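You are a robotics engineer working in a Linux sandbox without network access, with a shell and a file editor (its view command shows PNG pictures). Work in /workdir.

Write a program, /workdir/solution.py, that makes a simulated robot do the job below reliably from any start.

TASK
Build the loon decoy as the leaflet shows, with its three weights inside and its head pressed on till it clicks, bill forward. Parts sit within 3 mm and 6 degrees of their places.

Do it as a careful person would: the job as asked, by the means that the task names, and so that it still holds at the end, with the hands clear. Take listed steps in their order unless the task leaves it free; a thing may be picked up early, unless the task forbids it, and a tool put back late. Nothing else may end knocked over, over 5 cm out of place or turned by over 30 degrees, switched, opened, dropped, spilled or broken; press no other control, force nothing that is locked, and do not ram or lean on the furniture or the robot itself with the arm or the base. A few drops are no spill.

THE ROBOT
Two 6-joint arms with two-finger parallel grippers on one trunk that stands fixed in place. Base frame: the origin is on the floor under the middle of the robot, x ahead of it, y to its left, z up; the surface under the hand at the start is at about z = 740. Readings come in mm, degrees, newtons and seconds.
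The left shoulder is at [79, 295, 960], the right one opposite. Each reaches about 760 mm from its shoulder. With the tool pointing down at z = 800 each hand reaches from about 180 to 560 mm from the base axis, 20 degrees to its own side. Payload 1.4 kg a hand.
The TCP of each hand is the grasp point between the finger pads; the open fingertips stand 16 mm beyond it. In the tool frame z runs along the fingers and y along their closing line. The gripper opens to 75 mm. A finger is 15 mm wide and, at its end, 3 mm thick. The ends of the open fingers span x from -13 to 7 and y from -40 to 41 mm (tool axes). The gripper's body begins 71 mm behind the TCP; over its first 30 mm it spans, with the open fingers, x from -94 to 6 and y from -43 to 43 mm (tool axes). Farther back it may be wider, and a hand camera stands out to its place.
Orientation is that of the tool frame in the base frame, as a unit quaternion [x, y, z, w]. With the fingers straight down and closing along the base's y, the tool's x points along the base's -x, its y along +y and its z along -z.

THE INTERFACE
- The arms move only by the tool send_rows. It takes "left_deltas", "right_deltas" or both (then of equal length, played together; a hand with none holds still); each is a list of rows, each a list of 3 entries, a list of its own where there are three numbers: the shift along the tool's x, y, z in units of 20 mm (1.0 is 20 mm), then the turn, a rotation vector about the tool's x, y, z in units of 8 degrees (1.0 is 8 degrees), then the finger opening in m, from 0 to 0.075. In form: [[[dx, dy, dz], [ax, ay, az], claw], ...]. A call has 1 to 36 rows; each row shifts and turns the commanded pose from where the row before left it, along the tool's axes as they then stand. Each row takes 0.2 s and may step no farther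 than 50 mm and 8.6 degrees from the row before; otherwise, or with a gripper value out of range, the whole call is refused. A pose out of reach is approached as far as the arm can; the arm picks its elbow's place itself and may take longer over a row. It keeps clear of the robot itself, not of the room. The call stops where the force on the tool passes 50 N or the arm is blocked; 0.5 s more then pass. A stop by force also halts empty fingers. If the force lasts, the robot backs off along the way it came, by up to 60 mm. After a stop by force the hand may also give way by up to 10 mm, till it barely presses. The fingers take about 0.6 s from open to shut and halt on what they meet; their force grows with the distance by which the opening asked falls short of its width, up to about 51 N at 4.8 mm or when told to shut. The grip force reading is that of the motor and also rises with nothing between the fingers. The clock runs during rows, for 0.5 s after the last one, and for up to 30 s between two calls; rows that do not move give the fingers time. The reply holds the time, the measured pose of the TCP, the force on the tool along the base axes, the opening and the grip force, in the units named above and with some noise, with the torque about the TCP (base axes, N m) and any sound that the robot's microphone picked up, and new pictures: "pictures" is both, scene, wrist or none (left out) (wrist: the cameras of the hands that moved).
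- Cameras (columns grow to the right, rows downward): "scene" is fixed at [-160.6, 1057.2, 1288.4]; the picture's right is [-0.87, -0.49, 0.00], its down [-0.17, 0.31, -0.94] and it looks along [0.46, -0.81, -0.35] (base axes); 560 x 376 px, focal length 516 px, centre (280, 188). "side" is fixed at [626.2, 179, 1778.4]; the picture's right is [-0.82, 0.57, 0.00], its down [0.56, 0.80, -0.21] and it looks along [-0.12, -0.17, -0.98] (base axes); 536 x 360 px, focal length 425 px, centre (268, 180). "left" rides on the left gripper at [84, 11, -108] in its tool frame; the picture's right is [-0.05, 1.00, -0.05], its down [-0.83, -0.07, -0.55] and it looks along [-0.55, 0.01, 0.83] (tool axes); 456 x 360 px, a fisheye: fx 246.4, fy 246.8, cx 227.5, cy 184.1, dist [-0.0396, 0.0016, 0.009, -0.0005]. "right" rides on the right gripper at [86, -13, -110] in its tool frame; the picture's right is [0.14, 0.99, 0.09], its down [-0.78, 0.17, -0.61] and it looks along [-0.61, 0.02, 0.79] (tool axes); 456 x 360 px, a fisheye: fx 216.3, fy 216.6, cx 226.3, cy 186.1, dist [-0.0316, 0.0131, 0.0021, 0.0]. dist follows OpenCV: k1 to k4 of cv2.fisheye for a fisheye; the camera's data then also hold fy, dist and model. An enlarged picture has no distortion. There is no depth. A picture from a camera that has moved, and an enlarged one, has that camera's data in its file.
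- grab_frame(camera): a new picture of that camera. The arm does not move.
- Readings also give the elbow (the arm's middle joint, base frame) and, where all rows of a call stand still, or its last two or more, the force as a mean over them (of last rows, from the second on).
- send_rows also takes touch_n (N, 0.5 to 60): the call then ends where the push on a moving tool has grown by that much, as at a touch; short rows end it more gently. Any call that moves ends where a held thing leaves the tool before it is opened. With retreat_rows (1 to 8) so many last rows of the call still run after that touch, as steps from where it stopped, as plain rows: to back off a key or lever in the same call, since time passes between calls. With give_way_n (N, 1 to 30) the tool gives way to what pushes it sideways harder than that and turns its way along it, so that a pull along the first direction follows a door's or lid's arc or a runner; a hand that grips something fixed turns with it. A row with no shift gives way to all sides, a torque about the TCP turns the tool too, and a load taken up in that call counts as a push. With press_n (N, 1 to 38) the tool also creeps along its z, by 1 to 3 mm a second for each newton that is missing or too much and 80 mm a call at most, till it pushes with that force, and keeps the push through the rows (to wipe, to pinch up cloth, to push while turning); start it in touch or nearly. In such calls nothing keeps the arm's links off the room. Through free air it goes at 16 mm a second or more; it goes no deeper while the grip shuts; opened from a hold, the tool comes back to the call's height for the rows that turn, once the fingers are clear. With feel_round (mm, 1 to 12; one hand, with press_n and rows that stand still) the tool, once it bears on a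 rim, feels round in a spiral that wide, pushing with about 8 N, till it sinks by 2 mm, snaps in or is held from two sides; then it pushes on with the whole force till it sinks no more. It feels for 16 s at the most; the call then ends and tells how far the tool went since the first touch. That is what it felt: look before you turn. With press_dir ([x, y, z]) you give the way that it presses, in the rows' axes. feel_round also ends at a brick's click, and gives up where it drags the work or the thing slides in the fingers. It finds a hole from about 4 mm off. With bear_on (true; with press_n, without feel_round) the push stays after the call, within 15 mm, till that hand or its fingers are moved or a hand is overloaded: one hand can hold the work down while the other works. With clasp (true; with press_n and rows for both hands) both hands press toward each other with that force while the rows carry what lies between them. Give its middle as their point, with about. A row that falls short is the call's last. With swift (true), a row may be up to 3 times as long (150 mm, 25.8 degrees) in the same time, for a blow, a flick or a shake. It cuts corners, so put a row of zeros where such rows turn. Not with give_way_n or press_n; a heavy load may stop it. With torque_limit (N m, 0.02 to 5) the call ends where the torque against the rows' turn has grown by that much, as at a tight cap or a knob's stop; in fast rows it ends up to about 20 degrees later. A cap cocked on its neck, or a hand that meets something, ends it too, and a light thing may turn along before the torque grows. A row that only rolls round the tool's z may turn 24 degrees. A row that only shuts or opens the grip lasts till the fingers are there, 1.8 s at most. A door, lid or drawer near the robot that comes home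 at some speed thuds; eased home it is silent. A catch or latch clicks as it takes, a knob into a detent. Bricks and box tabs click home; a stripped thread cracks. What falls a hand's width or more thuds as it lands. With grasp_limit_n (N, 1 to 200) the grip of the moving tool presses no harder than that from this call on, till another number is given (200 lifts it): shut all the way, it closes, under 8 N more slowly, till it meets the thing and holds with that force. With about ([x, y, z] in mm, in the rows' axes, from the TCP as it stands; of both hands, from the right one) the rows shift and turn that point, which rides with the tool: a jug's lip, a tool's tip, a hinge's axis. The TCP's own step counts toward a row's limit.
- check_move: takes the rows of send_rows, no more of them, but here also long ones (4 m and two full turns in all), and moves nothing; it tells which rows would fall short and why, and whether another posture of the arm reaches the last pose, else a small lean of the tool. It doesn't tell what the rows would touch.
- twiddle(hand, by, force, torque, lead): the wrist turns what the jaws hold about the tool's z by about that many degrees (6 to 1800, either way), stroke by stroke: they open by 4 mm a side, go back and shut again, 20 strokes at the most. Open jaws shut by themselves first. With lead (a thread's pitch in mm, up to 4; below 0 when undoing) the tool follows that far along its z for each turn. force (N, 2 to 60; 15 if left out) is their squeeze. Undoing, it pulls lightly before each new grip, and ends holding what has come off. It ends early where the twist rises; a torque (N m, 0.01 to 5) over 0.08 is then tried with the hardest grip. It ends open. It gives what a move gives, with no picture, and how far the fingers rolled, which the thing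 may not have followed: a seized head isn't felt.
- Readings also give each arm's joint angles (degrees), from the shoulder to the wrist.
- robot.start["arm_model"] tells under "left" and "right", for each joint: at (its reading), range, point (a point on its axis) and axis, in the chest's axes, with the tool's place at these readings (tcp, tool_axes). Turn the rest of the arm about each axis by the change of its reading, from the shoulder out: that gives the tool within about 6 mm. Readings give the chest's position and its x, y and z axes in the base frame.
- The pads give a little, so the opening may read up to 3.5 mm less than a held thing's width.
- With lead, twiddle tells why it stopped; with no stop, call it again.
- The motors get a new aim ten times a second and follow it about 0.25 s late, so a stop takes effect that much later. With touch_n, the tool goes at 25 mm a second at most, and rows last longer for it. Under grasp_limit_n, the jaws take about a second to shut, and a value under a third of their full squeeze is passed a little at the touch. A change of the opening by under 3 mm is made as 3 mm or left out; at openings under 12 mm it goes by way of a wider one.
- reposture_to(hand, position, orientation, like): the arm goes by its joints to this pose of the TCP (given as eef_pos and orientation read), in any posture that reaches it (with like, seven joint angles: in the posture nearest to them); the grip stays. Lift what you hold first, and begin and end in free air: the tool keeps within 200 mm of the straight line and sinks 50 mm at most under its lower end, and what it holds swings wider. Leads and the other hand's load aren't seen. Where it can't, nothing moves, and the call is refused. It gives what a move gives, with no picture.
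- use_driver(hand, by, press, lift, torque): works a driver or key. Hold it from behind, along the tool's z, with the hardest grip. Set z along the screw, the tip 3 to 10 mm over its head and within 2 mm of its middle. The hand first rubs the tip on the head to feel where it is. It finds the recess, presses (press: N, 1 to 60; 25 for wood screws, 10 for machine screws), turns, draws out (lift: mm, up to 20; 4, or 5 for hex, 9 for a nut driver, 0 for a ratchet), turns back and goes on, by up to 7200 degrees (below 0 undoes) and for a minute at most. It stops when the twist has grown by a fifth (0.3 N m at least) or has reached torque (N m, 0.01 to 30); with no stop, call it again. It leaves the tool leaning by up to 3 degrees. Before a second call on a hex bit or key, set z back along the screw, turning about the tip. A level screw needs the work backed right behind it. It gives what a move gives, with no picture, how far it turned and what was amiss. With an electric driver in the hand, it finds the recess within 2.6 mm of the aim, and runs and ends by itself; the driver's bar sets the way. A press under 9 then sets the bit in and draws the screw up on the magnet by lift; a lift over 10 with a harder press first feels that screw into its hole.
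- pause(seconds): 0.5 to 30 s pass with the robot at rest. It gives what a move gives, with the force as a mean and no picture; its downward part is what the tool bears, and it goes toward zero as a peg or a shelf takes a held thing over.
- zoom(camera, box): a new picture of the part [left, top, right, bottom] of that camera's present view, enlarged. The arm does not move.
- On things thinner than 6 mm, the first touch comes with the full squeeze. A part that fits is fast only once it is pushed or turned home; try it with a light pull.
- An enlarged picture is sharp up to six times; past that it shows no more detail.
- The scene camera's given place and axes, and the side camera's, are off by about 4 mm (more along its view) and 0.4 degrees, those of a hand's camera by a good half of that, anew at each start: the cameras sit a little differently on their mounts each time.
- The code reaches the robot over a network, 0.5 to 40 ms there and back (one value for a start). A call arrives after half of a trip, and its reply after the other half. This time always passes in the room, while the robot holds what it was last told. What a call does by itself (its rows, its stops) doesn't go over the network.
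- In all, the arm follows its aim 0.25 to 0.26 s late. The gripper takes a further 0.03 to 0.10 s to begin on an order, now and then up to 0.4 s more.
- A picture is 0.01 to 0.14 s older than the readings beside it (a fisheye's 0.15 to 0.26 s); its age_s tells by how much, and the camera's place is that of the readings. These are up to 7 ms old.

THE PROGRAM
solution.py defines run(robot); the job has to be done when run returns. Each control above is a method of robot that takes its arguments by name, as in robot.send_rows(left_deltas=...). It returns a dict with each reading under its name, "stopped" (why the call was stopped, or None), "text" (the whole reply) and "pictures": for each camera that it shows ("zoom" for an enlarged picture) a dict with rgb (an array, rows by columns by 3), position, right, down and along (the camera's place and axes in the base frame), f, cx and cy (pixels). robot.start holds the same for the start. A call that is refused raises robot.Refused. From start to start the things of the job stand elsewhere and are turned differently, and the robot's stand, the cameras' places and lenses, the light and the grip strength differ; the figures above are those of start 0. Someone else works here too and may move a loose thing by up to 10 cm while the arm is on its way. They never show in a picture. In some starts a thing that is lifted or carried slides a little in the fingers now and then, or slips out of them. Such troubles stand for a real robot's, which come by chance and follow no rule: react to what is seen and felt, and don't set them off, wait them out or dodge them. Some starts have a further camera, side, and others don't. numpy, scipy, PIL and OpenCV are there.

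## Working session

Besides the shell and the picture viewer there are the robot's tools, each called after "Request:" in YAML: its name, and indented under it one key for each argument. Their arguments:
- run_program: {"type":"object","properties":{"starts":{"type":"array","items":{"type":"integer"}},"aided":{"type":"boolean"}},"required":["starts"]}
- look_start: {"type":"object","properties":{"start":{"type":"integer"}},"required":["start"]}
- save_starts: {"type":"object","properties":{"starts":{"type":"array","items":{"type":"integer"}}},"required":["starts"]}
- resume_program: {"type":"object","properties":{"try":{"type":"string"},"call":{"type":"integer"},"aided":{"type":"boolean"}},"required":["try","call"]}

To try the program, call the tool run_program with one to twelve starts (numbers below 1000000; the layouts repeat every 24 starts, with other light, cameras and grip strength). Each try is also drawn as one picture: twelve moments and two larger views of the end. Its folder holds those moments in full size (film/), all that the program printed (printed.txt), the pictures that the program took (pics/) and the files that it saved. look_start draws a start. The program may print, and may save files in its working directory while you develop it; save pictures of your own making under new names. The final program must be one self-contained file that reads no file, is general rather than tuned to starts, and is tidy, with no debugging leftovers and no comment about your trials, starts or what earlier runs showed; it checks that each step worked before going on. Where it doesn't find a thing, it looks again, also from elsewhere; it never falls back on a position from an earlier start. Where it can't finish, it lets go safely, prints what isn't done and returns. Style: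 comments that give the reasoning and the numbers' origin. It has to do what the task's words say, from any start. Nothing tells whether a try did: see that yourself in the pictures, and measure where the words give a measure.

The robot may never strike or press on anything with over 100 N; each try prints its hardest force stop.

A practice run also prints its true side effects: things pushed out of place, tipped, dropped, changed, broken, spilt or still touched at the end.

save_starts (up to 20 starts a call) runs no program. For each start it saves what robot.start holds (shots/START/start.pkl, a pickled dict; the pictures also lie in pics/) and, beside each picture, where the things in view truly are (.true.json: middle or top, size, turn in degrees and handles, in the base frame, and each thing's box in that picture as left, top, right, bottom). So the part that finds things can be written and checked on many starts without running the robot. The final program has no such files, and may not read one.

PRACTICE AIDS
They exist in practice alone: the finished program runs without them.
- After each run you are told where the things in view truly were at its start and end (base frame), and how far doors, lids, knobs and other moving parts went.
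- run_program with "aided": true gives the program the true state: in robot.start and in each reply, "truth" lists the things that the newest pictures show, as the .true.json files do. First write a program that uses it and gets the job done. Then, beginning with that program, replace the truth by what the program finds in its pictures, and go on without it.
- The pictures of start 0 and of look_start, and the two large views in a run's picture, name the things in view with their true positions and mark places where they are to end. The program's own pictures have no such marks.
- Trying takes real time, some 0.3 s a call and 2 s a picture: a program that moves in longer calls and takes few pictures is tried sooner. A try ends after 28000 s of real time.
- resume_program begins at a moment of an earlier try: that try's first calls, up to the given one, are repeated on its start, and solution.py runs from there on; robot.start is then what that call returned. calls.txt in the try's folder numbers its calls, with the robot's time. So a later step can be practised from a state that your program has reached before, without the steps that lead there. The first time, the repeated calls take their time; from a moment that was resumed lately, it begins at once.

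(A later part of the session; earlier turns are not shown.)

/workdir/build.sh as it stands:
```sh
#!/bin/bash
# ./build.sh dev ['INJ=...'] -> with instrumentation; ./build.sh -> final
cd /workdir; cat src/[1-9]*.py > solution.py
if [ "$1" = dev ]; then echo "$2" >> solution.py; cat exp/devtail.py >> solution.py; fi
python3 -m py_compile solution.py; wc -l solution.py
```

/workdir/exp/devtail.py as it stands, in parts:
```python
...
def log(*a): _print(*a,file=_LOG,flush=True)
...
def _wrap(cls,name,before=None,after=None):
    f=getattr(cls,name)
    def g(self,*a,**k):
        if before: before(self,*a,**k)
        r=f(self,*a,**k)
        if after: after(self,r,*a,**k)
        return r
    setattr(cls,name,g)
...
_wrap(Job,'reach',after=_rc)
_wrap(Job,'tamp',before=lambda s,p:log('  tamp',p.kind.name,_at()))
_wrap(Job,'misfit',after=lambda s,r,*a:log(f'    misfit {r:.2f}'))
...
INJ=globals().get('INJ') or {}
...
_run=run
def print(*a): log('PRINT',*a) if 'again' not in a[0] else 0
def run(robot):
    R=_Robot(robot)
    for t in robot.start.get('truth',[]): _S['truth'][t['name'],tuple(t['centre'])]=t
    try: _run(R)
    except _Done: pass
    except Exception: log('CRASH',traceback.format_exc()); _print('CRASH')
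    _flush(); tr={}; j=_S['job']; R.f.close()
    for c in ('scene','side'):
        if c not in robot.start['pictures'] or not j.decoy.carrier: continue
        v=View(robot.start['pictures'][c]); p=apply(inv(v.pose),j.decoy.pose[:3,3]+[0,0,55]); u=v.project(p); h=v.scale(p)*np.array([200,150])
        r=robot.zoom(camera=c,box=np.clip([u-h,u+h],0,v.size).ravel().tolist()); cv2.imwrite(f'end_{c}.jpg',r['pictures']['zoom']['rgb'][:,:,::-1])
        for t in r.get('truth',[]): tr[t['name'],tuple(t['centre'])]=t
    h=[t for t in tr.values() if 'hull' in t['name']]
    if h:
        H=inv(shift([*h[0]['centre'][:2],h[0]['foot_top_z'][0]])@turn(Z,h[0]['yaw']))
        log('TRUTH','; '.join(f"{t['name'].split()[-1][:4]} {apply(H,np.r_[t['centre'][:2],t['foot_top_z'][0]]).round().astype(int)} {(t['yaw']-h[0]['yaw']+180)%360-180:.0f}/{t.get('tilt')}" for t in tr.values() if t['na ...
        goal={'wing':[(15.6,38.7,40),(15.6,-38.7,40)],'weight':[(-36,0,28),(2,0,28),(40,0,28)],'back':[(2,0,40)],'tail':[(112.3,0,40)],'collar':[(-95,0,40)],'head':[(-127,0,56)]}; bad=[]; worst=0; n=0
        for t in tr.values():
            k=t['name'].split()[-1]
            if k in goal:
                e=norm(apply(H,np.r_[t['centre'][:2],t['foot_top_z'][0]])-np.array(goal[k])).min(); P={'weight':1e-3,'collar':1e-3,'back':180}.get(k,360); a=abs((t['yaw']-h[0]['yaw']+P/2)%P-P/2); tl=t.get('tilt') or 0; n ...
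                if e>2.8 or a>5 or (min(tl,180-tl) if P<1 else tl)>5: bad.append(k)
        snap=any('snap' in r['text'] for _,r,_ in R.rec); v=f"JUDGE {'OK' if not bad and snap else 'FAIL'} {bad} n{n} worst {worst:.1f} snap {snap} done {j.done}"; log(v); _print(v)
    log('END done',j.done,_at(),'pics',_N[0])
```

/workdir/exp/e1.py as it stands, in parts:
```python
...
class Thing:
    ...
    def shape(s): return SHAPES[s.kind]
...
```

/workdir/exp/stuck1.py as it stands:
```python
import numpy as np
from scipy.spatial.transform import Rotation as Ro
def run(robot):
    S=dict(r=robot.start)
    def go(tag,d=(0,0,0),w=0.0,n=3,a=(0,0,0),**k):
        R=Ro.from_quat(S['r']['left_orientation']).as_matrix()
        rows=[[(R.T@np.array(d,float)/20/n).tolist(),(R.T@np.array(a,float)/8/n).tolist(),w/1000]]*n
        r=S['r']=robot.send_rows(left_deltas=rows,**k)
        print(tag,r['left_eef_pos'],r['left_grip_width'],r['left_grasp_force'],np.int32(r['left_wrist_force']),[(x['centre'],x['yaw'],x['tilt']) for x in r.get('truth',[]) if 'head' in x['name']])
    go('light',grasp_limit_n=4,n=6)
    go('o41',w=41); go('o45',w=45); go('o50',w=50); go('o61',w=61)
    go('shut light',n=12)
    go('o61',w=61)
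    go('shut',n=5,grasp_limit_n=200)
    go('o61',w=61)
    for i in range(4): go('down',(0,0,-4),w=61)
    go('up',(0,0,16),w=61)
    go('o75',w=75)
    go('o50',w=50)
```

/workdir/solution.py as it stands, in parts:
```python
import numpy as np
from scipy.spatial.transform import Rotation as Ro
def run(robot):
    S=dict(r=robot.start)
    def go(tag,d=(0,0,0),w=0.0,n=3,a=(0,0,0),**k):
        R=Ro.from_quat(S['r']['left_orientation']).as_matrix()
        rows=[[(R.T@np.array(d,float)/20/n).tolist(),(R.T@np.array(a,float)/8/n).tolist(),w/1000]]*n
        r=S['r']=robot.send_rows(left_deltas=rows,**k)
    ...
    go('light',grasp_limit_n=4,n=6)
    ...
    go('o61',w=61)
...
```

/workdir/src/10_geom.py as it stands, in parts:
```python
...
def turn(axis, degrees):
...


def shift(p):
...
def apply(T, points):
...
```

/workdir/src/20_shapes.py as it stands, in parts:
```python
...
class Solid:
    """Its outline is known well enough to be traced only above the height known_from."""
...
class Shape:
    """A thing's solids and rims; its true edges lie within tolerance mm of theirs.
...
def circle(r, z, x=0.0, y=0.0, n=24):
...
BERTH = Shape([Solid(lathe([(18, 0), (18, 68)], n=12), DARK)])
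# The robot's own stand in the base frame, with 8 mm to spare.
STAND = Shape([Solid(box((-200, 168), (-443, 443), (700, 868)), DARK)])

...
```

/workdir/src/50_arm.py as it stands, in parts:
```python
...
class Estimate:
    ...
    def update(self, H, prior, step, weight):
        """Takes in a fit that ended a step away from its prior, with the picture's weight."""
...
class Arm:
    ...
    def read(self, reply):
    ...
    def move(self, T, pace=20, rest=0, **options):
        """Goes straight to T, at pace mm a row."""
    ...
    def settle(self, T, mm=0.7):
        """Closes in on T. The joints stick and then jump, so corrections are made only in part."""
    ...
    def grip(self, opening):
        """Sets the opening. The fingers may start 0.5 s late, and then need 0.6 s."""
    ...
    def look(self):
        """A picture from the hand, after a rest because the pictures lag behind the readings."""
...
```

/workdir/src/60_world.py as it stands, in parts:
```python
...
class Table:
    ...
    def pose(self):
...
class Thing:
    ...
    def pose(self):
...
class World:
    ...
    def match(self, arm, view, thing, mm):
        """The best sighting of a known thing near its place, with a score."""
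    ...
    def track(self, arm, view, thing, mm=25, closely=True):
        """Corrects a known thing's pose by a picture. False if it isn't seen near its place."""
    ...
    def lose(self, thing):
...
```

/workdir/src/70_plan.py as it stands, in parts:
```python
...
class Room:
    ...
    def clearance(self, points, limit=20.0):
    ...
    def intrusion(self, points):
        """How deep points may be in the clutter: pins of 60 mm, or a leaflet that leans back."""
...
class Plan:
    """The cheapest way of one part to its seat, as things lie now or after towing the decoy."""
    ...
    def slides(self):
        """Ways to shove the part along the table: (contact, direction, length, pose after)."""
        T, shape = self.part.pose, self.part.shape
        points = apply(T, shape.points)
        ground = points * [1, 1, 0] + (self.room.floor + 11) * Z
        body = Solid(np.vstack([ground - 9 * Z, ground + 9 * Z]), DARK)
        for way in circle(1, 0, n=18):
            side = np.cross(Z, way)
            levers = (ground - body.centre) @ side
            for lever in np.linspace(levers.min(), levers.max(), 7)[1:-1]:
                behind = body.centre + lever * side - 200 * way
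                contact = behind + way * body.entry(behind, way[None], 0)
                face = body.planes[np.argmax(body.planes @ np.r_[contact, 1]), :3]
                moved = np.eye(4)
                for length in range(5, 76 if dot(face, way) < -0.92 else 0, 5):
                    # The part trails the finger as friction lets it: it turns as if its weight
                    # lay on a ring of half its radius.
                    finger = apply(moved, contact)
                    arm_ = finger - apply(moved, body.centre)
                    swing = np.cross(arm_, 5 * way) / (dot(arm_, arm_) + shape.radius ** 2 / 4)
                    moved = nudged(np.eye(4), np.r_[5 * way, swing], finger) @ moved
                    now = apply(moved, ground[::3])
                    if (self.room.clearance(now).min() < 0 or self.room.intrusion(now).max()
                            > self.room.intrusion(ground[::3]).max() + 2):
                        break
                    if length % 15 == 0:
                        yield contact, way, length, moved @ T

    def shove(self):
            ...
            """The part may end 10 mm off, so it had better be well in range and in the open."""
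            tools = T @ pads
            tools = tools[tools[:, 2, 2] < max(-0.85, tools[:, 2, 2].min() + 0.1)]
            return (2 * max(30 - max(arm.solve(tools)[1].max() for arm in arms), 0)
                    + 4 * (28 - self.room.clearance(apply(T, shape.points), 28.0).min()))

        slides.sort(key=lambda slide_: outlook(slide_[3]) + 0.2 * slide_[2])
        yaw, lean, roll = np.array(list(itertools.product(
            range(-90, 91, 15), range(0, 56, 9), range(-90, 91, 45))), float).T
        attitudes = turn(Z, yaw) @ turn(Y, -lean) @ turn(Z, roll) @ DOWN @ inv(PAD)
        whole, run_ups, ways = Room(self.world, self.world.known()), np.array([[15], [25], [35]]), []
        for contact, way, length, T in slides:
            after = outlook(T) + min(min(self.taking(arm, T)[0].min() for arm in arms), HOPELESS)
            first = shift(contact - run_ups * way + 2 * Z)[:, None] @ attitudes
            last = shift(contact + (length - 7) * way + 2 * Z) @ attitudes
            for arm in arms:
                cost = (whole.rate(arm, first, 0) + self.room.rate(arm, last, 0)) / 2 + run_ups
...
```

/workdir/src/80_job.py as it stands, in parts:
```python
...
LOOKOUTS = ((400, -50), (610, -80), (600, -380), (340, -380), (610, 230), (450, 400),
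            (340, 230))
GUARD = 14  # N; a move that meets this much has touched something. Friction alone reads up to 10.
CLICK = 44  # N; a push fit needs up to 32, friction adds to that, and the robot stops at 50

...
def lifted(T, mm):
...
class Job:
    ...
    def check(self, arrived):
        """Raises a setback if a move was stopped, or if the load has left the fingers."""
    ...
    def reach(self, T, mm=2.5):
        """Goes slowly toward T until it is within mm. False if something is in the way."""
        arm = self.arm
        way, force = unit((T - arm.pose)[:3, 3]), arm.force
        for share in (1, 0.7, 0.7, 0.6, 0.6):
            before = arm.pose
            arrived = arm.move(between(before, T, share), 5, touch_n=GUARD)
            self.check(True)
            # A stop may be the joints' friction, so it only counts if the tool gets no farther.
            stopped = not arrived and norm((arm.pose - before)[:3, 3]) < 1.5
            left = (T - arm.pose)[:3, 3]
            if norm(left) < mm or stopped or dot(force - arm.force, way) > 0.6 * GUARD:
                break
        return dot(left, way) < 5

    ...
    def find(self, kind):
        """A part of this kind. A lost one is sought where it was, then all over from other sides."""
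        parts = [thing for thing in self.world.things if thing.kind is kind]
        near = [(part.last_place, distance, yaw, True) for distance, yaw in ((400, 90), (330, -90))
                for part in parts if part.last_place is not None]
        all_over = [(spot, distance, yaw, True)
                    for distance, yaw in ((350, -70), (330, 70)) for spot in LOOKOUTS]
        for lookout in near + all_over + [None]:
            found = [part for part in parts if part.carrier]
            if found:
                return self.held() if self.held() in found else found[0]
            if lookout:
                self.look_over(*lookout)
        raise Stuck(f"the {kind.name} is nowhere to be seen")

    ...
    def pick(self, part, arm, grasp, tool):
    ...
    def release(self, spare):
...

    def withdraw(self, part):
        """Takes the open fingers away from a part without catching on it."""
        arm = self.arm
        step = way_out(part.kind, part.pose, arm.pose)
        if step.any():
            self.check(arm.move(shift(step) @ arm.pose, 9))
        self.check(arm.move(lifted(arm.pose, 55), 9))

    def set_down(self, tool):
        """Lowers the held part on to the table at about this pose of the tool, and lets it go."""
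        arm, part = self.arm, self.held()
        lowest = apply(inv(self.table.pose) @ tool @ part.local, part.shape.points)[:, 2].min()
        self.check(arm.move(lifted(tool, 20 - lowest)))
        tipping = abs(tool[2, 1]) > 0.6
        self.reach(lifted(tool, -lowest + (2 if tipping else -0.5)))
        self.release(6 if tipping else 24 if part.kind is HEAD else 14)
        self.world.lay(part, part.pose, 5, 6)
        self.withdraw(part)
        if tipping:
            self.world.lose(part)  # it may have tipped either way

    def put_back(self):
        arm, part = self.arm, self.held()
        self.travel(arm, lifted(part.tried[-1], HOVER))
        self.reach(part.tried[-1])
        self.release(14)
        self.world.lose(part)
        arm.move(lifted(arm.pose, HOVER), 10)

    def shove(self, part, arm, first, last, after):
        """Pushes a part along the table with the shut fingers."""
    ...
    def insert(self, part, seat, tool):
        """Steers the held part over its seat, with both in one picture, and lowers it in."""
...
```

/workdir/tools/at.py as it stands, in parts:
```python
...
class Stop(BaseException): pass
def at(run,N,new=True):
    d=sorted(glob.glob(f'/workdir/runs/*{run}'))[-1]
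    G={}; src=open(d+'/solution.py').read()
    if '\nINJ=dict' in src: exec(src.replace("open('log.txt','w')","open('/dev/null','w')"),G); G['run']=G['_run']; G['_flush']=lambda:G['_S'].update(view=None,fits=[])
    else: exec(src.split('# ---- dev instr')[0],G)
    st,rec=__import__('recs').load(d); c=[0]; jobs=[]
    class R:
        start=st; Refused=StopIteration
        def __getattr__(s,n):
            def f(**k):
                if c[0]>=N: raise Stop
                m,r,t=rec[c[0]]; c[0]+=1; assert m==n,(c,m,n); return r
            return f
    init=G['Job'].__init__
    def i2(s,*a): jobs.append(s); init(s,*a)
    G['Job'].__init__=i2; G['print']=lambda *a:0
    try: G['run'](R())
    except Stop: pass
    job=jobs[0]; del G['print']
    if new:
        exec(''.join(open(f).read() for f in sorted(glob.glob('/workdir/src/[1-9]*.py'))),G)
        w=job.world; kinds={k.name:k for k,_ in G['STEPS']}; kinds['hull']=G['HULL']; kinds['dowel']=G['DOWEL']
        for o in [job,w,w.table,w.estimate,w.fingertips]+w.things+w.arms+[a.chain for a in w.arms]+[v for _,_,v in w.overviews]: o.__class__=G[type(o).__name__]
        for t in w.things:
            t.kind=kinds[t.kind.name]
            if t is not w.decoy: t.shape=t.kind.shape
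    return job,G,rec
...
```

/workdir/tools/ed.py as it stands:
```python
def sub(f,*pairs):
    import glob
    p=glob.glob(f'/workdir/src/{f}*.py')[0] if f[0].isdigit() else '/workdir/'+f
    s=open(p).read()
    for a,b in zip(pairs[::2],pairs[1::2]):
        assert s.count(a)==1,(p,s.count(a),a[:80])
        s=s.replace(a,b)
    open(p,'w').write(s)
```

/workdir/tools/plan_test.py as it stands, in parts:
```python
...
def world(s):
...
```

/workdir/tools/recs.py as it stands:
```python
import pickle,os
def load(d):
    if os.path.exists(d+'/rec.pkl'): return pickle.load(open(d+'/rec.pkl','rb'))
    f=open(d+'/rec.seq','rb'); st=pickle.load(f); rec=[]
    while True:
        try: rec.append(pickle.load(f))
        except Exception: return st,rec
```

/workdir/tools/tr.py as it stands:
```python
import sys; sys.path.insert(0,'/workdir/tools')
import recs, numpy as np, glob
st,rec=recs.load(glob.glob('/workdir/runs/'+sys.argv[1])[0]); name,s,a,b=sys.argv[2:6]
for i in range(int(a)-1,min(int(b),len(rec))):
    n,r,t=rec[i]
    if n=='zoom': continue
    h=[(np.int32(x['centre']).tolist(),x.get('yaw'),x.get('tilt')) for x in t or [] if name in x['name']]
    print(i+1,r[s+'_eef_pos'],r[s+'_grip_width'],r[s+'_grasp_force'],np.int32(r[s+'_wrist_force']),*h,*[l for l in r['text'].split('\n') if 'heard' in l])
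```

View /workdir/v/cov.png

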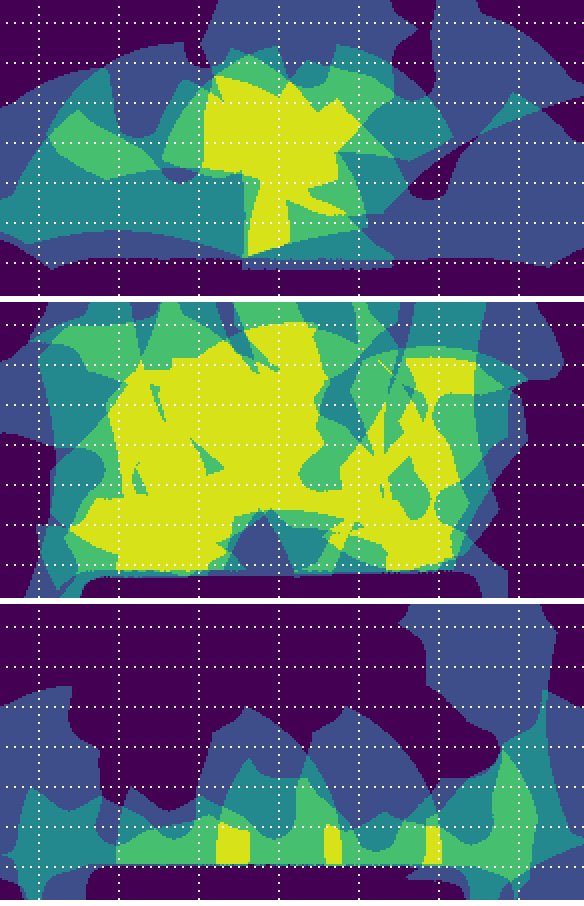

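```bash
cd /workdir && cat > /tmp/e.py <<'E'
exec(open('tools/ed.py').read())
sub('20','''# The robot's own stand in the base frame, with 8 mm to spare.
STAND = Shape([Solid(box((-200, 168), (-443, 443), (700, 868)), DARK)])''',
'''# The plate of the robot's stand, which overhangs the table, with 8 mm to spare (base frame).
STAND = Shape([Solid(box((-200, 168), (-443, 443), (807, 868)), DARK)])''')
sub('70','''        for way in circle(1, 0, n=18):
            side = np.cross(Z, way)''','''        nearest = min(self.room.clearance(ground[::3]).min() - 2, 0)
        deepest = self.room.intrusion(ground[::3]).max() + 2
        for way in circle(1, 0, n=18):
            side = np.cross(Z, way)''',
'''                    if (self.room.clearance(now).min() < 0 or self.room.intrusion(now).max()
                            > self.room.intrusion(ground[::3]).max() + 2):''',
'''                    if (self.room.clearance(now).min() < nearest
                            or self.room.intrusion(now).max() > deepest):''')
sub('80','''            (340, 230))
''','''            (340, 230))
FRINGE = ((270, 90), (270, -160))  # from these, the camera sees in under the stand's plate
''',
'''        all_over = [(spot, distance, yaw, True)
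                    for distance, yaw in ((350, -70), (330, 70)) for spot in LOOKOUTS]''',
'''        all_over = [(spot, distance, yaw, True)
                    for distance, yaw in ((350, -70), (330, 70)) for spot in FRINGE + LOOKOUTS]''',
'''    def withdraw(self, part):''','''    def let_go(self, part, spare):
        """Opens the fingers from a part that is on the table."""
        arm, T = self.arm, part.pose
        self.release(spare)
        self.world.lay(part, T, 5, 6)
        # The head's neck may cling to a pad and go aside with it; another squeeze frees it.
        for _ in range(3 if part.kind is HEAD else 0):
            seen, score = self.world.match(arm, arm.look(), part, 20)
            if score < part.faint or abs((arm.camera @ seen.pose)[1, 3]) < spare / 4:
                break
            arm.grip(0)
            self.release(spare)

    def withdraw(self, part):''',
'''        self.release(6 if tipping else 24 if part.kind is HEAD else 14)
        self.world.lay(part, part.pose, 5, 6)
''','''        self.let_go(part, 6 if tipping else 24 if part.kind is HEAD else 14)
''',
'''        self.release(14)
        self.world.lose(part)
''','''        self.let_go(part, 20 if part.kind is HEAD else 14)
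        self.world.lose(part)
''')
s=open('exp/devtail.py').read()
s=s.replace('''    try: _run(R)
''','''    if 'resume' in INJ:
        import sys; sys.path.insert(0,'/workdir/tools'); from at import at
        job,_,rec=at(*INJ['resume'],new=globals()); del rec; _S['calls']=INJ['resume'][1]; _N[0]=500
        for a in job.world.arms: a.robot=R; a.read(R.start)
        STEPS[:]=STEPS[job.done:]; job.done=0; Job.survey=lambda s:exec(INJ.get('first',''),globals(),dict(job=s))
        def _i(s,r): s.__dict__=job.__dict__; _S['job']=s
        Job.__init__=_i; R.rec=[('zoom',dict(text=''),0)]*_S['calls']
    try: _run(R)
''')
s=s.replace("_wrap(Job,'tamp'","_wrap(Job,'release',after=lambda s,r,*a:log('    release'))\n_wrap(Job,'tamp'")
open('exp/devtail.py','w').write(s)
s=open('tools/at.py').read()
s=s.replace('''        exec(''.join(open(f).read() for f in sorted(glob.glob('/workdir/src/[1-9]*.py'))),G)
''','''        if new is True: exec(''.join(open(f).read() for f in sorted(glob.glob('/workdir/src/[1-9]*.py'))),G)
        else: G=new
''')
open('tools/at.py','w').write(s)
E
python3 /tmp/e.py && ./build.sh dev "INJ=dict(resume=('031_start215',484),first='p=job.held(); job.let_go(p,24); job.withdraw(p)')"
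```

```text
2041 solution.py
```

Request:
resume_program:
  try: "031_start215"
  call: 484
  aided: true

```text
start 215: the program ran to its end; ended at 943 s after 126 calls; force stops 0; side effects: none; picture: runs/033_start215/film.png
truly, at the start (base frame, mm): decoy hull middle [378.0, -51.0, 786.0], turned -92.0 degrees; decoy wing middle [730.0, 198.0, 760.0], turned -96.0 degrees; decoy wing middle [556.0, 221.0, 760.0], turned -78.0 degrees; ballast weight middle [710.0, -158.0, 761.0], turned 100.0 degrees; ballast weight middle [550.0, -409.0, 761.0], turned -32.0 degrees; ballast weight middle [516.0, -281.0, 761.0], turned -29.0 degrees; decoy back middle [530.0, -3.0, 770.0], turned -105.0 degrees; decoy tail middle [661.0, 18.0, 760.0], turned 168.0 degrees; striped collar middle [469.0, -253.0, 756.0], turned 132.0 degrees; decoy head middle [669.0, -345.0, 761.0], turned 134.0 degrees; reel rung middle [488.0, 414.0, 778.0], turned -97.0 degrees; reel rung middle [487.0, 464.0, 778.0], turned -94.0 degrees; reel rung middle [588.0, 452.0, 778.0], turned -67.0 degrees; reel rung middle [642.0, 354.0, 778.0], turned -52.0 degrees; reel knob middle [662.0, 449.0, 758.0], turned -132.0 degrees; reel wall plate middle [622.0, 622.0, 811.0], turned -112.0 degrees
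truly, at the end (base frame, mm): decoy hull middle [378.0, -51.0, 786.0], turned -92.0 degrees; decoy wing middle [417.0, -68.0, 800.0], turned -91.0 degrees; decoy wing middle [339.0, -66.0, 800.0], turned -92.0 degrees; decoy back middle [377.0, -53.0, 810.0], turned -91.0 degrees; decoy tail middle [375.0, -164.0, 800.0], turned -91.0 degrees; striped collar middle [380.0, 44.0, 796.0], turned -34.0 degrees; decoy head middle [382.0, 76.0, 838.0], turned -92.0 degrees; reel rung middle [487.0, 464.0, 778.0], turned -94.0 degrees; reel rung middle [488.0, 414.0, 778.0], turned -97.0 degrees
```

```bash
cd /workdir && head -30 runs/033_start215/log.txt | cut -c1-170; tail -3 runs/033_start215/log.txt | cut -c1-200
```

```text
    release
      k501 head mm0 sup 0.06 sh 0.89 sur 0.9 [ 2.  -0.2 -0.9] [ 0.2 -0.1 -3.7]
      k501 head mm20 sup 0.86 sh 0.91 sur 2.3 [10.7 -5.7  1.1] [-0.2 -0.2  1.3]
    release
      k502 head mm0 sup 0.05 sh 0.88 sur 0.3 [-1.  -0.6 -0.2] [ 0.  -0.  -0.5]
      k502 head mm20 sup 0.90 sh 0.91 sur 2.4 [10.7 -7.5  0.4] [-0.1 -0.4  4.1]
    release
      k503 head mm0 sup 0.07 sh 0.88 sur 0.4 [-1.1 -1.6  0.3] [-0. -0. -0.]
      k503 head mm20 sup 0.86 sh 0.91 sur 2.3 [ 9.8 -8.4  0.6] [-0.2 -0.3  6.1]
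    release
ADVANCE head [c500 cpu98]
  pick left [361. 149. 747.] yaw 0 tilt 0 | tool [361. 149. 773.] yaw 0 tilt 0 roll 0 pad [ 0.  0. 16.] slack 51 [c500 cpu98]
      k504 tips mm8 sup 0.73 sh 1.00 sur 0.7 [-0.4  0.1  0.2] [-0.1 -0.1  0. ]
      k504 hull mm0 sup 0.76 sh 0.85 sur 1.5 [ 1.6 -1.6 -1.2] [-0.4 -0.1 -0.1]
      k504 hull mm25 sup 0.76 sh 0.85 sur 1.5 [ 1.6 -1.6 -1.2] [-0.4 -0.1 -0.1]
      k504 hull mm25L sup 0.75 sh 0.85 sur 1.0 [ 1.6 -1.5 -1.3] [-0.5 -0.  -0.1]
      k504 head mm0 sup 0.02 sh 1.00 sur 0.4 [-1.2  1.6  0. ] [-0.   0.   0.4]
      k504 head mm25 sup 0.10 sh 1.00 sur 4.0 [19.7  3.4  0.6] [ 0.1 -0.1 -8.8]
      k504 head mm25L sup 0.10 sh 1.00 sur 2.2 [21.9 11.6  0.5] [ -0.   -0.  -22.7]
      k505 head mm0 sup 0.02 sh 1.00 sur 0.2 [-0.3 -0.2 -0.1] [-0.  -0.   0.6]
      k505 head mm15 sup 0.10 sh 0.86 sur 6.1 [23.7  7.8  0.2] [  0.1   0.1 -25.1]
      k505 head mm15L sup 0.13 sh 0.90 sur 2.7 [21.1 11.9 -0.3] [  0.    0.1 -31.6]
    LOSE head
  SETBACK the head isn't where it was [c505 cpu99]
ADVANCE head [c506 cpu99]
  look_over [361.2 148.7 746.6] 340 0 True [c506 cpu99]
      k506 hull mm0 sup 0.77 sh 0.76 sur 1.0 [-1.1 -1.1 -1. ] [-0.1  0.3  0.1]
      k506 hull mm45 sup 0.76 sh 0.76 sur 0.9 [-1.  -1.1 -1. ] [-0.1  0.3  0.1]
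      k506 hull mm45L sup 0.78 sh 0.77 sur 0.8 [-1.  -0.8 -1.6] [0.1 0.5 0.3]
      k507 head mm6 sup 0.21 sh 0.61 sur 0.3 [ 2.3 -0.4  0.6] [-0.   0.  -0.5]
    misfit 0.82
  SEATED head [-0.1  0.1  2.3] [c605 cpu127]
END done 1 [c610 cpu127] pics 529
```

```bash
cd /workdir && python3 - <<'E'
s=open('exp/stuck1.py').read().split("    go('light'")[0]
s+='''    go('o61',w=61.3); go('o61',w=61.3)
    go('down',(0,0,-5),w=61.3,n=2); go('down',(0,0,-5),w=61.3,n=2); go('down',(0,0,-5),w=61.3,n=2)
    go('up',(0,0,15),w=61.3); go('o70',w=70)
'''
open('solution.py','w').write(s)
E
```

```text
(no output)
```

Request:
resume_program:
  try: "031_start215"
  call: 484
  aided: true

```text
start 215: the program ran to its end; ended at 719 s after 7 calls; force stops 0; side effects: the hand isn't clear of loon head; picture: runs/034_start215/film.png
truly, at the start (base frame, mm): decoy hull middle [378.0, -51.0, 786.0], turned -92.0 degrees; decoy wing middle [730.0, 198.0, 760.0], turned -96.0 degrees; decoy wing middle [556.0, 221.0, 760.0], turned -78.0 degrees; ballast weight middle [710.0, -158.0, 761.0], turned 100.0 degrees; ballast weight middle [550.0, -409.0, 761.0], turned -32.0 degrees; ballast weight middle [516.0, -281.0, 761.0], turned -29.0 degrees; decoy back middle [530.0, -3.0, 770.0], turned -105.0 degrees; decoy tail middle [661.0, 18.0, 760.0], turned 168.0 degrees; striped collar middle [469.0, -253.0, 756.0], turned 132.0 degrees; decoy head middle [669.0, -345.0, 761.0], turned 134.0 degrees; reel rung middle [488.0, 414.0, 778.0], turned -97.0 degrees; reel rung middle [487.0, 464.0, 778.0], turned -94.0 degrees; reel rung middle [588.0, 452.0, 778.0], turned -67.0 degrees; reel rung middle [642.0, 354.0, 778.0], turned -52.0 degrees; reel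 knob middle [662.0, 449.0, 758.0], turned -132.0 degrees; reel wall plate middle [622.0, 622.0, 811.0], turned -112.0 degrees
truly, at the end (base frame, mm): decoy hull middle [378.0, -51.0, 786.0], turned -92.0 degrees; decoy wing middle [417.0, -68.0, 800.0], turned -91.0 degrees; decoy wing middle [339.0, -66.0, 800.0], turned -92.0 degrees; decoy back middle [377.0, -54.0, 810.0], turned -91.0 degrees; decoy tail middle [374.0, -164.0, 800.0], turned -92.0 degrees; striped collar middle [380.0, 44.0, 796.0], turned -34.0 degrees; decoy head middle [344.0, 141.0, 782.0], turned 3.0 degrees; reel rung middle [488.0, 414.0, 778.0], turned -97.0 degrees; reel rung middle [487.0, 464.0, 778.0], turned -94.0 degrees; reel rung middle [642.0, 354.0, 778.0], turned -52.0 degrees; reel rung middle [588.0, 452.0, 778.0], turned -67.0 degrees; reel knob middle [662.0, 449.0, 758.0], turned -132.0 degrees
o61 [365.1, 152.7, 764.8] 61.3 0.0 [-1  0  2] [([343.0, 140.0, 782.0], 2.0, 6)]
o61 [365.1, 152.7, 764.8] 61.3 0.0 [0 0 1] [([343.0, 140.0, 782.0], 2.0, 6)]
down [364.6, 151.9, 762.1] 61.3 0.1 [0 1 4] [([343.0, 141.0, 782.0], 3.0, 0)]
down [364.3, 151.6, 761.2] 61.3 0.4 [ 0  7 12] [([344.0, 141.0, 782.0], 4.0, 0)]
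down [363.7, 152.1, 760.0] 61.3 0.1 [ 2 13 17] [([344.0, 141.0, 782.0], 4.0, 0)]
up [364.1, 151.3, 763.7] 61.3 0.0 [0 0 0] [([343.0, 141.0, 782.0], 3.0, 2)]
o70 [364.8, 151.5, 764.1] 70.2 0.1 [ 0  0 -1] [([344.0, 141.0, 782.0], 3.0, 0)]
```

```bash
cd /workdir && cat > /tmp/e.py <<'E'
exec(open('tools/ed.py').read())
sub('80','''        # The head's neck may cling to a pad and go aside with it; another squeeze frees it.
        for _ in range(3 if part.kind is HEAD else 0):
            seen, score = self.world.match(arm, arm.look(), part, 20)
            if score < part.faint or abs((arm.camera @ seen.pose)[1, 3]) < spare / 4:
                break
            arm.grip(0)
            self.release(spare)
''','''        # The head may cling to a pad and go aside with it. It is then wiped off on the table.
        for _ in range(3 if part.kind is HEAD else 0):
            self.world.track(arm, arm.look(), part, 20)
            aside = (inv(arm.pose) @ part.pose)[1, 3]
            if abs(aside) < spare / 3:
                break
            centred = arm.pose @ shift(aside * Y)
            self.reach(lifted(arm.pose, -7))
            self.check(arm.move(arm.pose @ shift(aside / 2 * Y), 3))
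            arm.settle(centred, 1.5)
''','''        arm, T = self.arm, part.pose
        self.release(spare)
        self.world.lay(part, T, 5, 6)
''','''        arm = self.arm
        self.release(spare)
        self.world.lay(part, part.pose, 5, 6)
''')
E
python3 /tmp/e.py && ./build.sh dev "INJ=dict(resume=('031_start215',484),first='p=job.held(); job.let_go(p,24); job.withdraw(p)',upto=0)"
```

```text
2044 solution.py
```

Request:
resume_program:
  try: "031_start215"
  call: 484
  aided: true

```text
start 215: the program ran to its end; ended at 765 s after 27 calls; force stops 0; side effects: none; picture: runs/035_start215/film.png
truly, at the start (base frame, mm): decoy hull middle [378.0, -51.0, 786.0], turned -92.0 degrees; decoy wing middle [730.0, 198.0, 760.0], turned -96.0 degrees; decoy wing middle [556.0, 221.0, 760.0], turned -78.0 degrees; ballast weight middle [710.0, -158.0, 761.0], turned 100.0 degrees; ballast weight middle [550.0, -409.0, 761.0], turned -32.0 degrees; ballast weight middle [516.0, -281.0, 761.0], turned -29.0 degrees; decoy back middle [530.0, -3.0, 770.0], turned -105.0 degrees; decoy tail middle [661.0, 18.0, 760.0], turned 168.0 degrees; striped collar middle [469.0, -253.0, 756.0], turned 132.0 degrees; decoy head middle [669.0, -345.0, 761.0], turned 134.0 degrees; reel rung middle [488.0, 414.0, 778.0], turned -97.0 degrees; reel rung middle [487.0, 464.0, 778.0], turned -94.0 degrees; reel rung middle [588.0, 452.0, 778.0], turned -67.0 degrees; reel rung middle [642.0, 354.0, 778.0], turned -52.0 degrees; reel knob middle [662.0, 449.0, 758.0], turned -132.0 degrees; reel wall plate middle [622.0, 622.0, 811.0], turned -112.0 degrees
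truly, at the end (base frame, mm): decoy hull middle [378.0, -51.0, 786.0], turned -92.0 degrees; decoy wing middle [417.0, -68.0, 800.0], turned -91.0 degrees; decoy wing middle [339.0, -66.0, 800.0], turned -92.0 degrees; decoy back middle [377.0, -54.0, 810.0], turned -91.0 degrees; decoy tail middle [374.0, -164.0, 800.0], turned -92.0 degrees; striped collar middle [380.0, 44.0, 796.0], turned -34.0 degrees; decoy head middle [343.0, 141.0, 782.0], turned 6.0 degrees; reel rung middle [488.0, 414.0, 778.0], turned -97.0 degrees; reel rung middle [487.0, 464.0, 778.0], turned -94.0 degrees; reel rung middle [642.0, 354.0, 778.0], turned -52.0 degrees; reel rung middle [588.0, 452.0, 778.0], turned -67.0 degrees; reel knob middle [662.0, 449.0, 758.0], turned -132.0 degrees
```

```bash
cd /workdir && head -20 runs/035_start215/log.txt | cut -c1-170; python3 tools/tr.py 035_start215 head left 1 24
```

```text
    release
      k501 head mm0 sup 0.07 sh 0.89 sur 1.1 [ 2.9 -0.3 -1. ] [ 0.2 -0.1 -4.5]
      k501 head mm20 sup 0.86 sh 0.91 sur 2.3 [10.6 -5.5  1.1] [-0.2 -0.2  1.2]
    reach True [-0.7 -0.7  3.1] F [0.7, 6.7, 12.0]
      k502 head mm0 sup 0.87 sh 0.94 sur 5.3 [ 1.   2.  -0.2] [-0.1  0.8  1.7]
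      k502 head mm20 sup 0.87 sh 0.94 sur 5.3 [ 1.   2.  -0.2] [-0.1  0.8  1.7]
      k502 head mm20L sup 0.89 sh 0.94 sur 1.2 [ 1.1  2.1 -0.1] [-0.1  0.7  1.9]
    reach False [-0.1 -1.   5.5] F [-1.6, 7.1, 10.0]
      k503 head mm0 sup 0.90 sh 0.89 sur 3.2 [-2.3 -0.7 -0.9] [-0.1  0.4 -0.2]
END done 0 [c511 cpu89] pics 503
1 [365.1, 152.7, 764.8] 61.3 0.0 [-1  0  2] ([343, 140, 782], 2.0, 6)
2 [365.1, 152.7, 764.8] 61.3 0.0 [0 0 1] ([343, 140, 782], 2.0, 6)
3 [365.1, 152.7, 764.8] 61.3 0.0 [-1  0  1] ([343, 140, 782], 2.0, 6)
4 [364.6, 151.6, 761.6] 61.3 0.1 [0 4 7] ([343, 141, 782], 4.0, 0)
5 [364.5, 151.8, 761.3] 61.1 0.1 [2 6 9] ([343, 141, 782], 4.0, 0)
6 [364.3, 152.0, 760.8] 61.3 0.0 [ 0  6 12] ([344, 141, 782], 4.0, 0)
7 [365.1, 151.5, 760.4] 60.8 0.1 [-5  9 13] ([344, 141, 782], 4.0, 0)
8 [366.8, 151.7, 762.2] 60.6 0.1 [-5  5  5] ([344, 141, 782], 4.0, 0)
9 [373.4, 150.7, 762.0] 61.6 1.3 [0 4 5] ([344, 141, 782], 4.0, 0)
10 [374.2, 151.5, 762.4] 61.6 1.7 [-4  0  2] ([344, 141, 782], 4.0, 0)
11 [375.4, 152.0, 762.6] 61.6 2.1 [0 2 2] ([344, 141, 782], 4.0, 0)
12 [378.2, 150.2, 763.4] 61.4 1.1 [0 2 2] ([344, 141, 782], 4.0, 0)
13 [383.5, 150.1, 764.0] 61.4 0.5 [-1  0  1] ([344, 141, 782], 4.0, 0)
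14 [384.0, 150.0, 764.4] 61.3 0.0 [0 0 0] ([344, 141, 782], 4.0, 0)
15 [384.3, 150.1, 764.6] 61.3 0.1 [-1  0  0] ([344, 141, 782], 4.0, 0)
16 [384.1, 149.1, 763.0] 61.3 0.1 [-1  7 10] ([344, 141, 782], 4.0, 0)
17 [383.4, 149.2, 763.6] 61.1 0.0 [ 3  8 10] ([344, 141, 782], 4.0, 0)
18 [382.1, 149.6, 764.1] 61.0 0.1 [4 5 8] ([344, 141, 782], 4.0, 0)
19 [381.4, 150.0, 764.3] 61.0 0.1 [5 1 4] ([344, 141, 782], 4.0, 0)
20 [380.2, 150.7, 764.7] 60.8 0.2 [5 0 1] ([344, 141, 782], 4.0, 0)
21 [377.1, 151.7, 763.7] 61.0 0.0 [ 3 -1  2] ([344, 141, 782], 4.0, 0)
22 [373.6, 152.6, 763.4] 61.0 0.1 [1 0 3] ([344, 141, 782], 4.0, 0)
23 [373.5, 152.8, 763.4] 61.0 0.1 [ 3 -1  4] ([344, 141, 782], 4.0, 0)
24 [373.6, 152.8, 763.3] 61.0 0.0 [1 0 4] ([344, 141, 782], 4.0, 0)
```

```bash
cd /workdir && cat > /tmp/e.py <<'E'
exec(open('tools/ed.py').read())
sub('80','''            centred = arm.pose @ shift(aside * Y)
            self.reach(lifted(arm.pose, -7))
            self.check(arm.move(arm.pose @ shift(aside / 2 * Y), 3))
            arm.settle(centred, 1.5)
''','''            self.check(arm.move(lifted(arm.pose, -10), 4))  # the soft arm makes about 10 N of this
            arm.grip(arm.opening + 8)
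            self.check(arm.move(lifted(arm.pose, 12), 4))
            self.check(arm.move(arm.pose @ shift(aside * Y), 4))
''')
E
python3 /tmp/e.py && ./build.sh dev "INJ=dict(resume=('031_start215',484),first='p=job.held(); job.let_go(p,24); job.withdraw(p)',upto=0)"
```

```text
2044 solution.py
```

Request:
resume_program:
  try: "031_start215"
  call: 484
  aided: true

```text
start 215: the program ran to its end; ended at 754 s after 10 calls; force stops 0; side effects: none; picture: runs/036_start215/film.png
truly, at the start (base frame, mm): decoy hull middle [378.0, -51.0, 786.0], turned -92.0 degrees; decoy wing middle [730.0, 198.0, 760.0], turned -96.0 degrees; decoy wing middle [556.0, 221.0, 760.0], turned -78.0 degrees; ballast weight middle [710.0, -158.0, 761.0], turned 100.0 degrees; ballast weight middle [550.0, -409.0, 761.0], turned -32.0 degrees; ballast weight middle [516.0, -281.0, 761.0], turned -29.0 degrees; decoy back middle [530.0, -3.0, 770.0], turned -105.0 degrees; decoy tail middle [661.0, 18.0, 760.0], turned 168.0 degrees; striped collar middle [469.0, -253.0, 756.0], turned 132.0 degrees; decoy head middle [669.0, -345.0, 761.0], turned 134.0 degrees; reel rung middle [488.0, 414.0, 778.0], turned -97.0 degrees; reel rung middle [487.0, 464.0, 778.0], turned -94.0 degrees; reel rung middle [588.0, 452.0, 778.0], turned -67.0 degrees; reel rung middle [642.0, 354.0, 778.0], turned -52.0 degrees; reel knob middle [662.0, 449.0, 758.0], turned -132.0 degrees; reel wall plate middle [622.0, 622.0, 811.0], turned -112.0 degrees
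truly, at the end (base frame, mm): decoy hull middle [378.0, -51.0, 786.0], turned -92.0 degrees; decoy wing middle [417.0, -68.0, 800.0], turned -91.0 degrees; decoy wing middle [339.0, -66.0, 800.0], turned -92.0 degrees; decoy back middle [377.0, -54.0, 810.0], turned -91.0 degrees; decoy tail middle [374.0, -164.0, 800.0], turned -92.0 degrees; striped collar middle [380.0, 44.0, 796.0], turned -34.0 degrees; decoy head middle [344.0, 141.0, 782.0], turned 3.0 degrees; reel rung middle [488.0, 414.0, 778.0], turned -97.0 degrees; reel rung middle [487.0, 464.0, 778.0], turned -94.0 degrees; reel rung middle [642.0, 354.0, 778.0], turned -52.0 degrees; reel rung middle [588.0, 452.0, 778.0], turned -67.0 degrees; reel knob middle [662.0, 449.0, 758.0], turned -132.0 degrees
```

```bash
cd /workdir && python3 tools/tr.py 036_start215 head left 1 12; ./build.sh dev "INJ=dict(resume=('030_start201',516))"
```

```text
1 [365.1, 152.7, 764.8] 61.3 0.0 [-1  0  2] ([343, 140, 782], 2.0, 6)
2 [365.1, 152.7, 764.8] 61.3 0.0 [0 0 1] ([343, 140, 782], 2.0, 6)
3 [365.1, 152.7, 764.8] 61.3 0.0 [-1  0  1] ([343, 140, 782], 2.0, 6)
4 [364.4, 151.5, 761.1] 61.3 0.1 [ 0  7 11] ([344, 141, 782], 4.0, 0)
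5 [363.8, 151.9, 762.4] 69.3 0.0 [0 0 0] ([344, 141, 782], 3.0, 0)
6 [365.4, 151.6, 766.5] 69.3 0.1 [ 1  0 -1] ([344, 141, 782], 3.0, 0)
7 [376.3, 150.6, 767.0] 69.3 0.2 [-2  0  2] ([344, 141, 782], 3.0, 0)
8 [376.3, 150.6, 767.0] 69.3 0.0 [-1  0  1] ([344, 141, 782], 3.0, 0)
9 [381.3, 185.5, 781.6] 69.3 0.1 [0 0 0] ([344, 141, 782], 3.0, 0)
10 [381.7, 185.9, 836.4] 69.3 0.0 [ 0  0 -1] ([344, 141, 782], 3.0, 0)
2044 solution.py
```

Request:
resume_program:
  try: "030_start201"
  call: 516
  aided: true

```text
start 201: the program ran to its end; ended at 766 s after 17 calls; force stops 0; side effects: none; picture: runs/037_start201/film.png
truly, at the start (base frame, mm): decoy hull middle [479.0, -218.0, 783.0], turned -170.0 degrees; decoy wing middle [525.0, 96.0, 757.0], turned -95.0 degrees; decoy wing middle [340.0, 125.0, 757.0], turned -109.0 degrees; ballast weight middle [400.0, -357.0, 758.0], turned 104.0 degrees; ballast weight middle [537.0, -525.0, 758.0], turned 26.0 degrees; ballast weight middle [504.0, -395.0, 758.0], turned -22.0 degrees; decoy back middle [590.0, 164.0, 767.0], turned -102.0 degrees; decoy tail middle [643.0, -445.0, 757.0], turned -156.0 degrees; striped collar middle [643.0, -11.0, 753.0], turned 15.0 degrees; decoy head middle [244.0, -456.0, 758.0], turned -94.0 degrees; reel rung middle [480.0, 392.0, 775.0], turned -84.0 degrees; reel rung middle [418.0, 261.0, 775.0], turned -129.0 degrees; reel rung middle [484.0, 329.0, 775.0], turned -130.0 degrees; reel wall plate middle [467.0, 548.0, 808.0], turned -67.0 degrees; reel rung middle [490.0, 263.0, 775.0], turned -143.0 degrees; pegged disc middle [488.0, 706.0, 760.0], turned -93.0 degrees
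truly, at the end (base frame, mm): decoy hull middle [481.0, -214.0, 783.0], turned -168.0 degrees; decoy wing middle [474.0, -254.0, 797.0], turned -168.0 degrees; decoy wing middle [459.0, -179.0, 797.0], turned -169.0 degrees; ballast weight middle [442.0, -222.0, 786.0], turned 72.0 degrees; ballast weight middle [479.0, -215.0, 786.0], turned 81.0 degrees; ballast weight middle [517.0, -207.0, 786.0], turned -40.0 degrees; decoy back middle [480.0, -214.0, 807.0], turned 11.0 degrees; decoy tail middle [372.0, -236.0, 797.0], turned -168.0 degrees; striped collar middle [575.0, -194.0, 793.0], turned -41.0 degrees; decoy head middle [175.0, 92.0, 758.0], turned 31.0 degrees; reel wall plate middle [467.0, 548.0, 808.0], turned -67.0 degrees; reel rung middle [480.0, 392.0, 775.0], turned -84.0 degrees
```

```bash
cd /workdir && grep -v "^      k" runs/037_start201/log.txt | cut -c1-190 | head -50
```

```text
ADVANCE head [c516 cpu71]
  look_over [298.5 -33.4 827.2] 400 90 True [c516 cpu71]
  look_over [298.5 -33.4 827.2] 330 -90 True [c520 cpu73]
  look_over (270, 90) 350 -70 True [c524 cpu76]
    FOUND head [182. 135. 762.] yaw 31 tilt 88
STUCK no hand can get at the head [c529 cpu93]
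PRINT Not finished: no hand can get at the head. Still to fit: head.
END done 0 [c533 cpu93] pics 504
```

```bash
cd /workdir && cat > /tmp/e.py <<'E'
exec(open('tools/ed.py').read())
sub('70','range(-90, 91, 15), range(0, 56, 9), range(-90, 91, 45)','range(-90, 91, 15), range(-18, 56, 9), range(-90, 91, 45)')
E
python3 /tmp/e.py; cat > /tmp/t.py <<'E'
import sys,time; sys.path.insert(0,'/workdir/tools')
from at import *
job,G,rec=at('030_start201',516)
globals().update({k:v for k,v in G.items() if k[0]!='_'})
w=job.world; h=next(t for t in w.things if t.kind is HEAD)
for x in (182,200,220,240):
  for yaw in (31,91,151,211,271,331):
    T0=turn(Z,yaw)@turn(X,88); c=apply(T0,h.shape.centre); T=shift([x-7-c[0],92-c[1],762])@T0
    w.lay(h,T,1,1); t=time.time(); p=Plan(w,h,shift(STEPS[-1][1])); k=p.pick(); s=None if k else p.shove()
    print(x,yaw,h.pose[:2,3],'pick' if k else s and ('shove',round(s[0]),(s[3]-s[2])[:3,3]),round(time.time()-t))
E
OMP_NUM_THREADS=1 python3 /tmp/t.py
```

```text
182 31 [183.6 137.8] ('shove', 473, array([-9.2, 52.2,  0. ])) 16
182 91 [139.8 122.6] None 20
182 151 [130.8  77.1] ('shove', 488, array([16.1, 91.6,  0. ])) 35
182 211 [167.   46.1] ('shove', 511, array([ 44. , -76.2,   0. ])) 36
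182 271 [210.6  61.9] pick 5
182 331 [218.9 107.6] pick 5
200 31 [201.6 137.8] pick 5
200 91 [157.8 122.6] ('shove', 382, array([  4. , -22.7,   0. ])) 20
200 151 [148.8  77.1] ('shove', 414, array([15.8, 89.6,  0. ])) 33
200 211 [185.   46.1] ('shove', 421, array([ 43.5, -75.3,   0. ])) 35
200 271 [228.6  61.9] pick 5
200 331 [236.9 107.6] pick 5
220 31 [221.6 137.8] pick 5
220 91 [177.8 122.6] ('shove', 98, array([83.6, 30.4,  0. ])) 14
220 151 [168.8  77.1] ('shove', 139, array([15.8, 89.6,  0. ])) 27
220 211 [205.   46.1] pick 5
220 271 [248.6  61.9] pick 5
220 331 [256.9 107.6] pick 4
240 31 [241.6 137.8] pick 4
240 91 [197.8 122.6] pick 4
240 151 [188.8  77.1] ('shove', 35, array([ 11.6, -66. ,   0. ])) 15
240 211 [225.   46.1] pick 5
240 271 [268.6  61.9] pick 4
240 331 [276.9 107.6] pick 4
```

```bash
cd /workdir && ./build.sh dev "INJ=dict(resume=('030_start201',516))"
```

```text
2044 solution.py
```

Request:
resume_program:
  try: "030_start201"
  call: 516
  aided: true

```text
start 201: the program ran to its end; ended at 959 s after 89 calls; force stops 0; side effects: none; picture: runs/038_start201/film.png
truly, at the start (base frame, mm): decoy hull middle [479.0, -218.0, 783.0], turned -170.0 degrees; decoy wing middle [525.0, 96.0, 757.0], turned -95.0 degrees; decoy wing middle [340.0, 125.0, 757.0], turned -109.0 degrees; ballast weight middle [400.0, -357.0, 758.0], turned 104.0 degrees; ballast weight middle [537.0, -525.0, 758.0], turned 26.0 degrees; ballast weight middle [504.0, -395.0, 758.0], turned -22.0 degrees; decoy back middle [590.0, 164.0, 767.0], turned -102.0 degrees; decoy tail middle [643.0, -445.0, 757.0], turned -156.0 degrees; striped collar middle [643.0, -11.0, 753.0], turned 15.0 degrees; decoy head middle [244.0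, -456.0, 758.0], turned -94.0 degrees; reel rung middle [480.0, 392.0, 775.0], turned -84.0 degrees; reel rung middle [418.0, 261.0, 775.0], turned -129.0 degrees; reel rung middle [484.0, 329.0, 775.0], turned -130.0 degrees; reel wall plate middle [467.0, 548.0, 808.0], turned -67.0 degrees; reel rung middle [490.0, 263.0, 775.0], turned -143.0 degrees; pegged disc middle [488.0, 706.0, 760.0], turned -93.0 degrees
truly, at the end (base frame, mm): decoy hull middle [481.0, -214.0, 783.0], turned -168.0 degrees; decoy wing middle [474.0, -254.0, 797.0], turned -168.0 degrees; decoy wing middle [459.0, -179.0, 797.0], turned -169.0 degrees; decoy back middle [480.0, -214.0, 807.0], turned 11.0 degrees; decoy tail middle [372.0, -236.0, 797.0], turned -168.0 degrees; striped collar middle [575.0, -194.0, 793.0], turned -41.0 degrees; decoy head middle [164.0, 150.0, 758.0], turned 28.0 degrees; reel wall plate middle [467.0, 548.0, 808.0], turned -67.0 degrees; reel rung middle [480.0, 392.0, 775.0], turned -84.0 degrees
```

```bash
cd /workdir && grep -v "^      k" runs/038_start201/log.txt | grep -vE "look_over|ADVANCE|LOSE|release" | cut -c1-190 | head -30
```

```text
    FOUND head [182. 135. 762.] yaw 31 tilt 88
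  shove left [182. 135. 762.] yaw 31 tilt 88 -> [151. 168. 762.] yaw 52 tilt 88 | tool [207.  51. 764.] yaw -46 tilt 18 [-9.2 52.2  0. ] [c529 cpu100]
    reach True [-0.4  0.1  0.3] F [-1.3, 2.0, 1.8]
    reach True [-1.4 -1.4 -1.5] F [0.9, -1.3, -1.3]
    FOUND head [177. 179. 762.] yaw 28 tilt 88
  shove left [177. 179. 762.] yaw 28 tilt 88 -> [168. 192. 762.] yaw 34 tilt 88 | tool [199.  94. 764.] yaw -46 tilt 18 [-4.  22.7  0. ] [c568 cpu129]
    reach True [-0.1  0.1  0.3] F [-0.3, 1.6, 1.3]
    reach True [-0.5 -1.5 -0.2] F [1.6, -2.3, -1.0]
    FOUND head [173. 189. 763.] yaw 27 tilt 88
STUCK no hand can get at the head [c601 cpu158]
PRINT Not finished: no hand can get at the head. Still to fit: head.
END done 0 [c605 cpu158] pics 518
```

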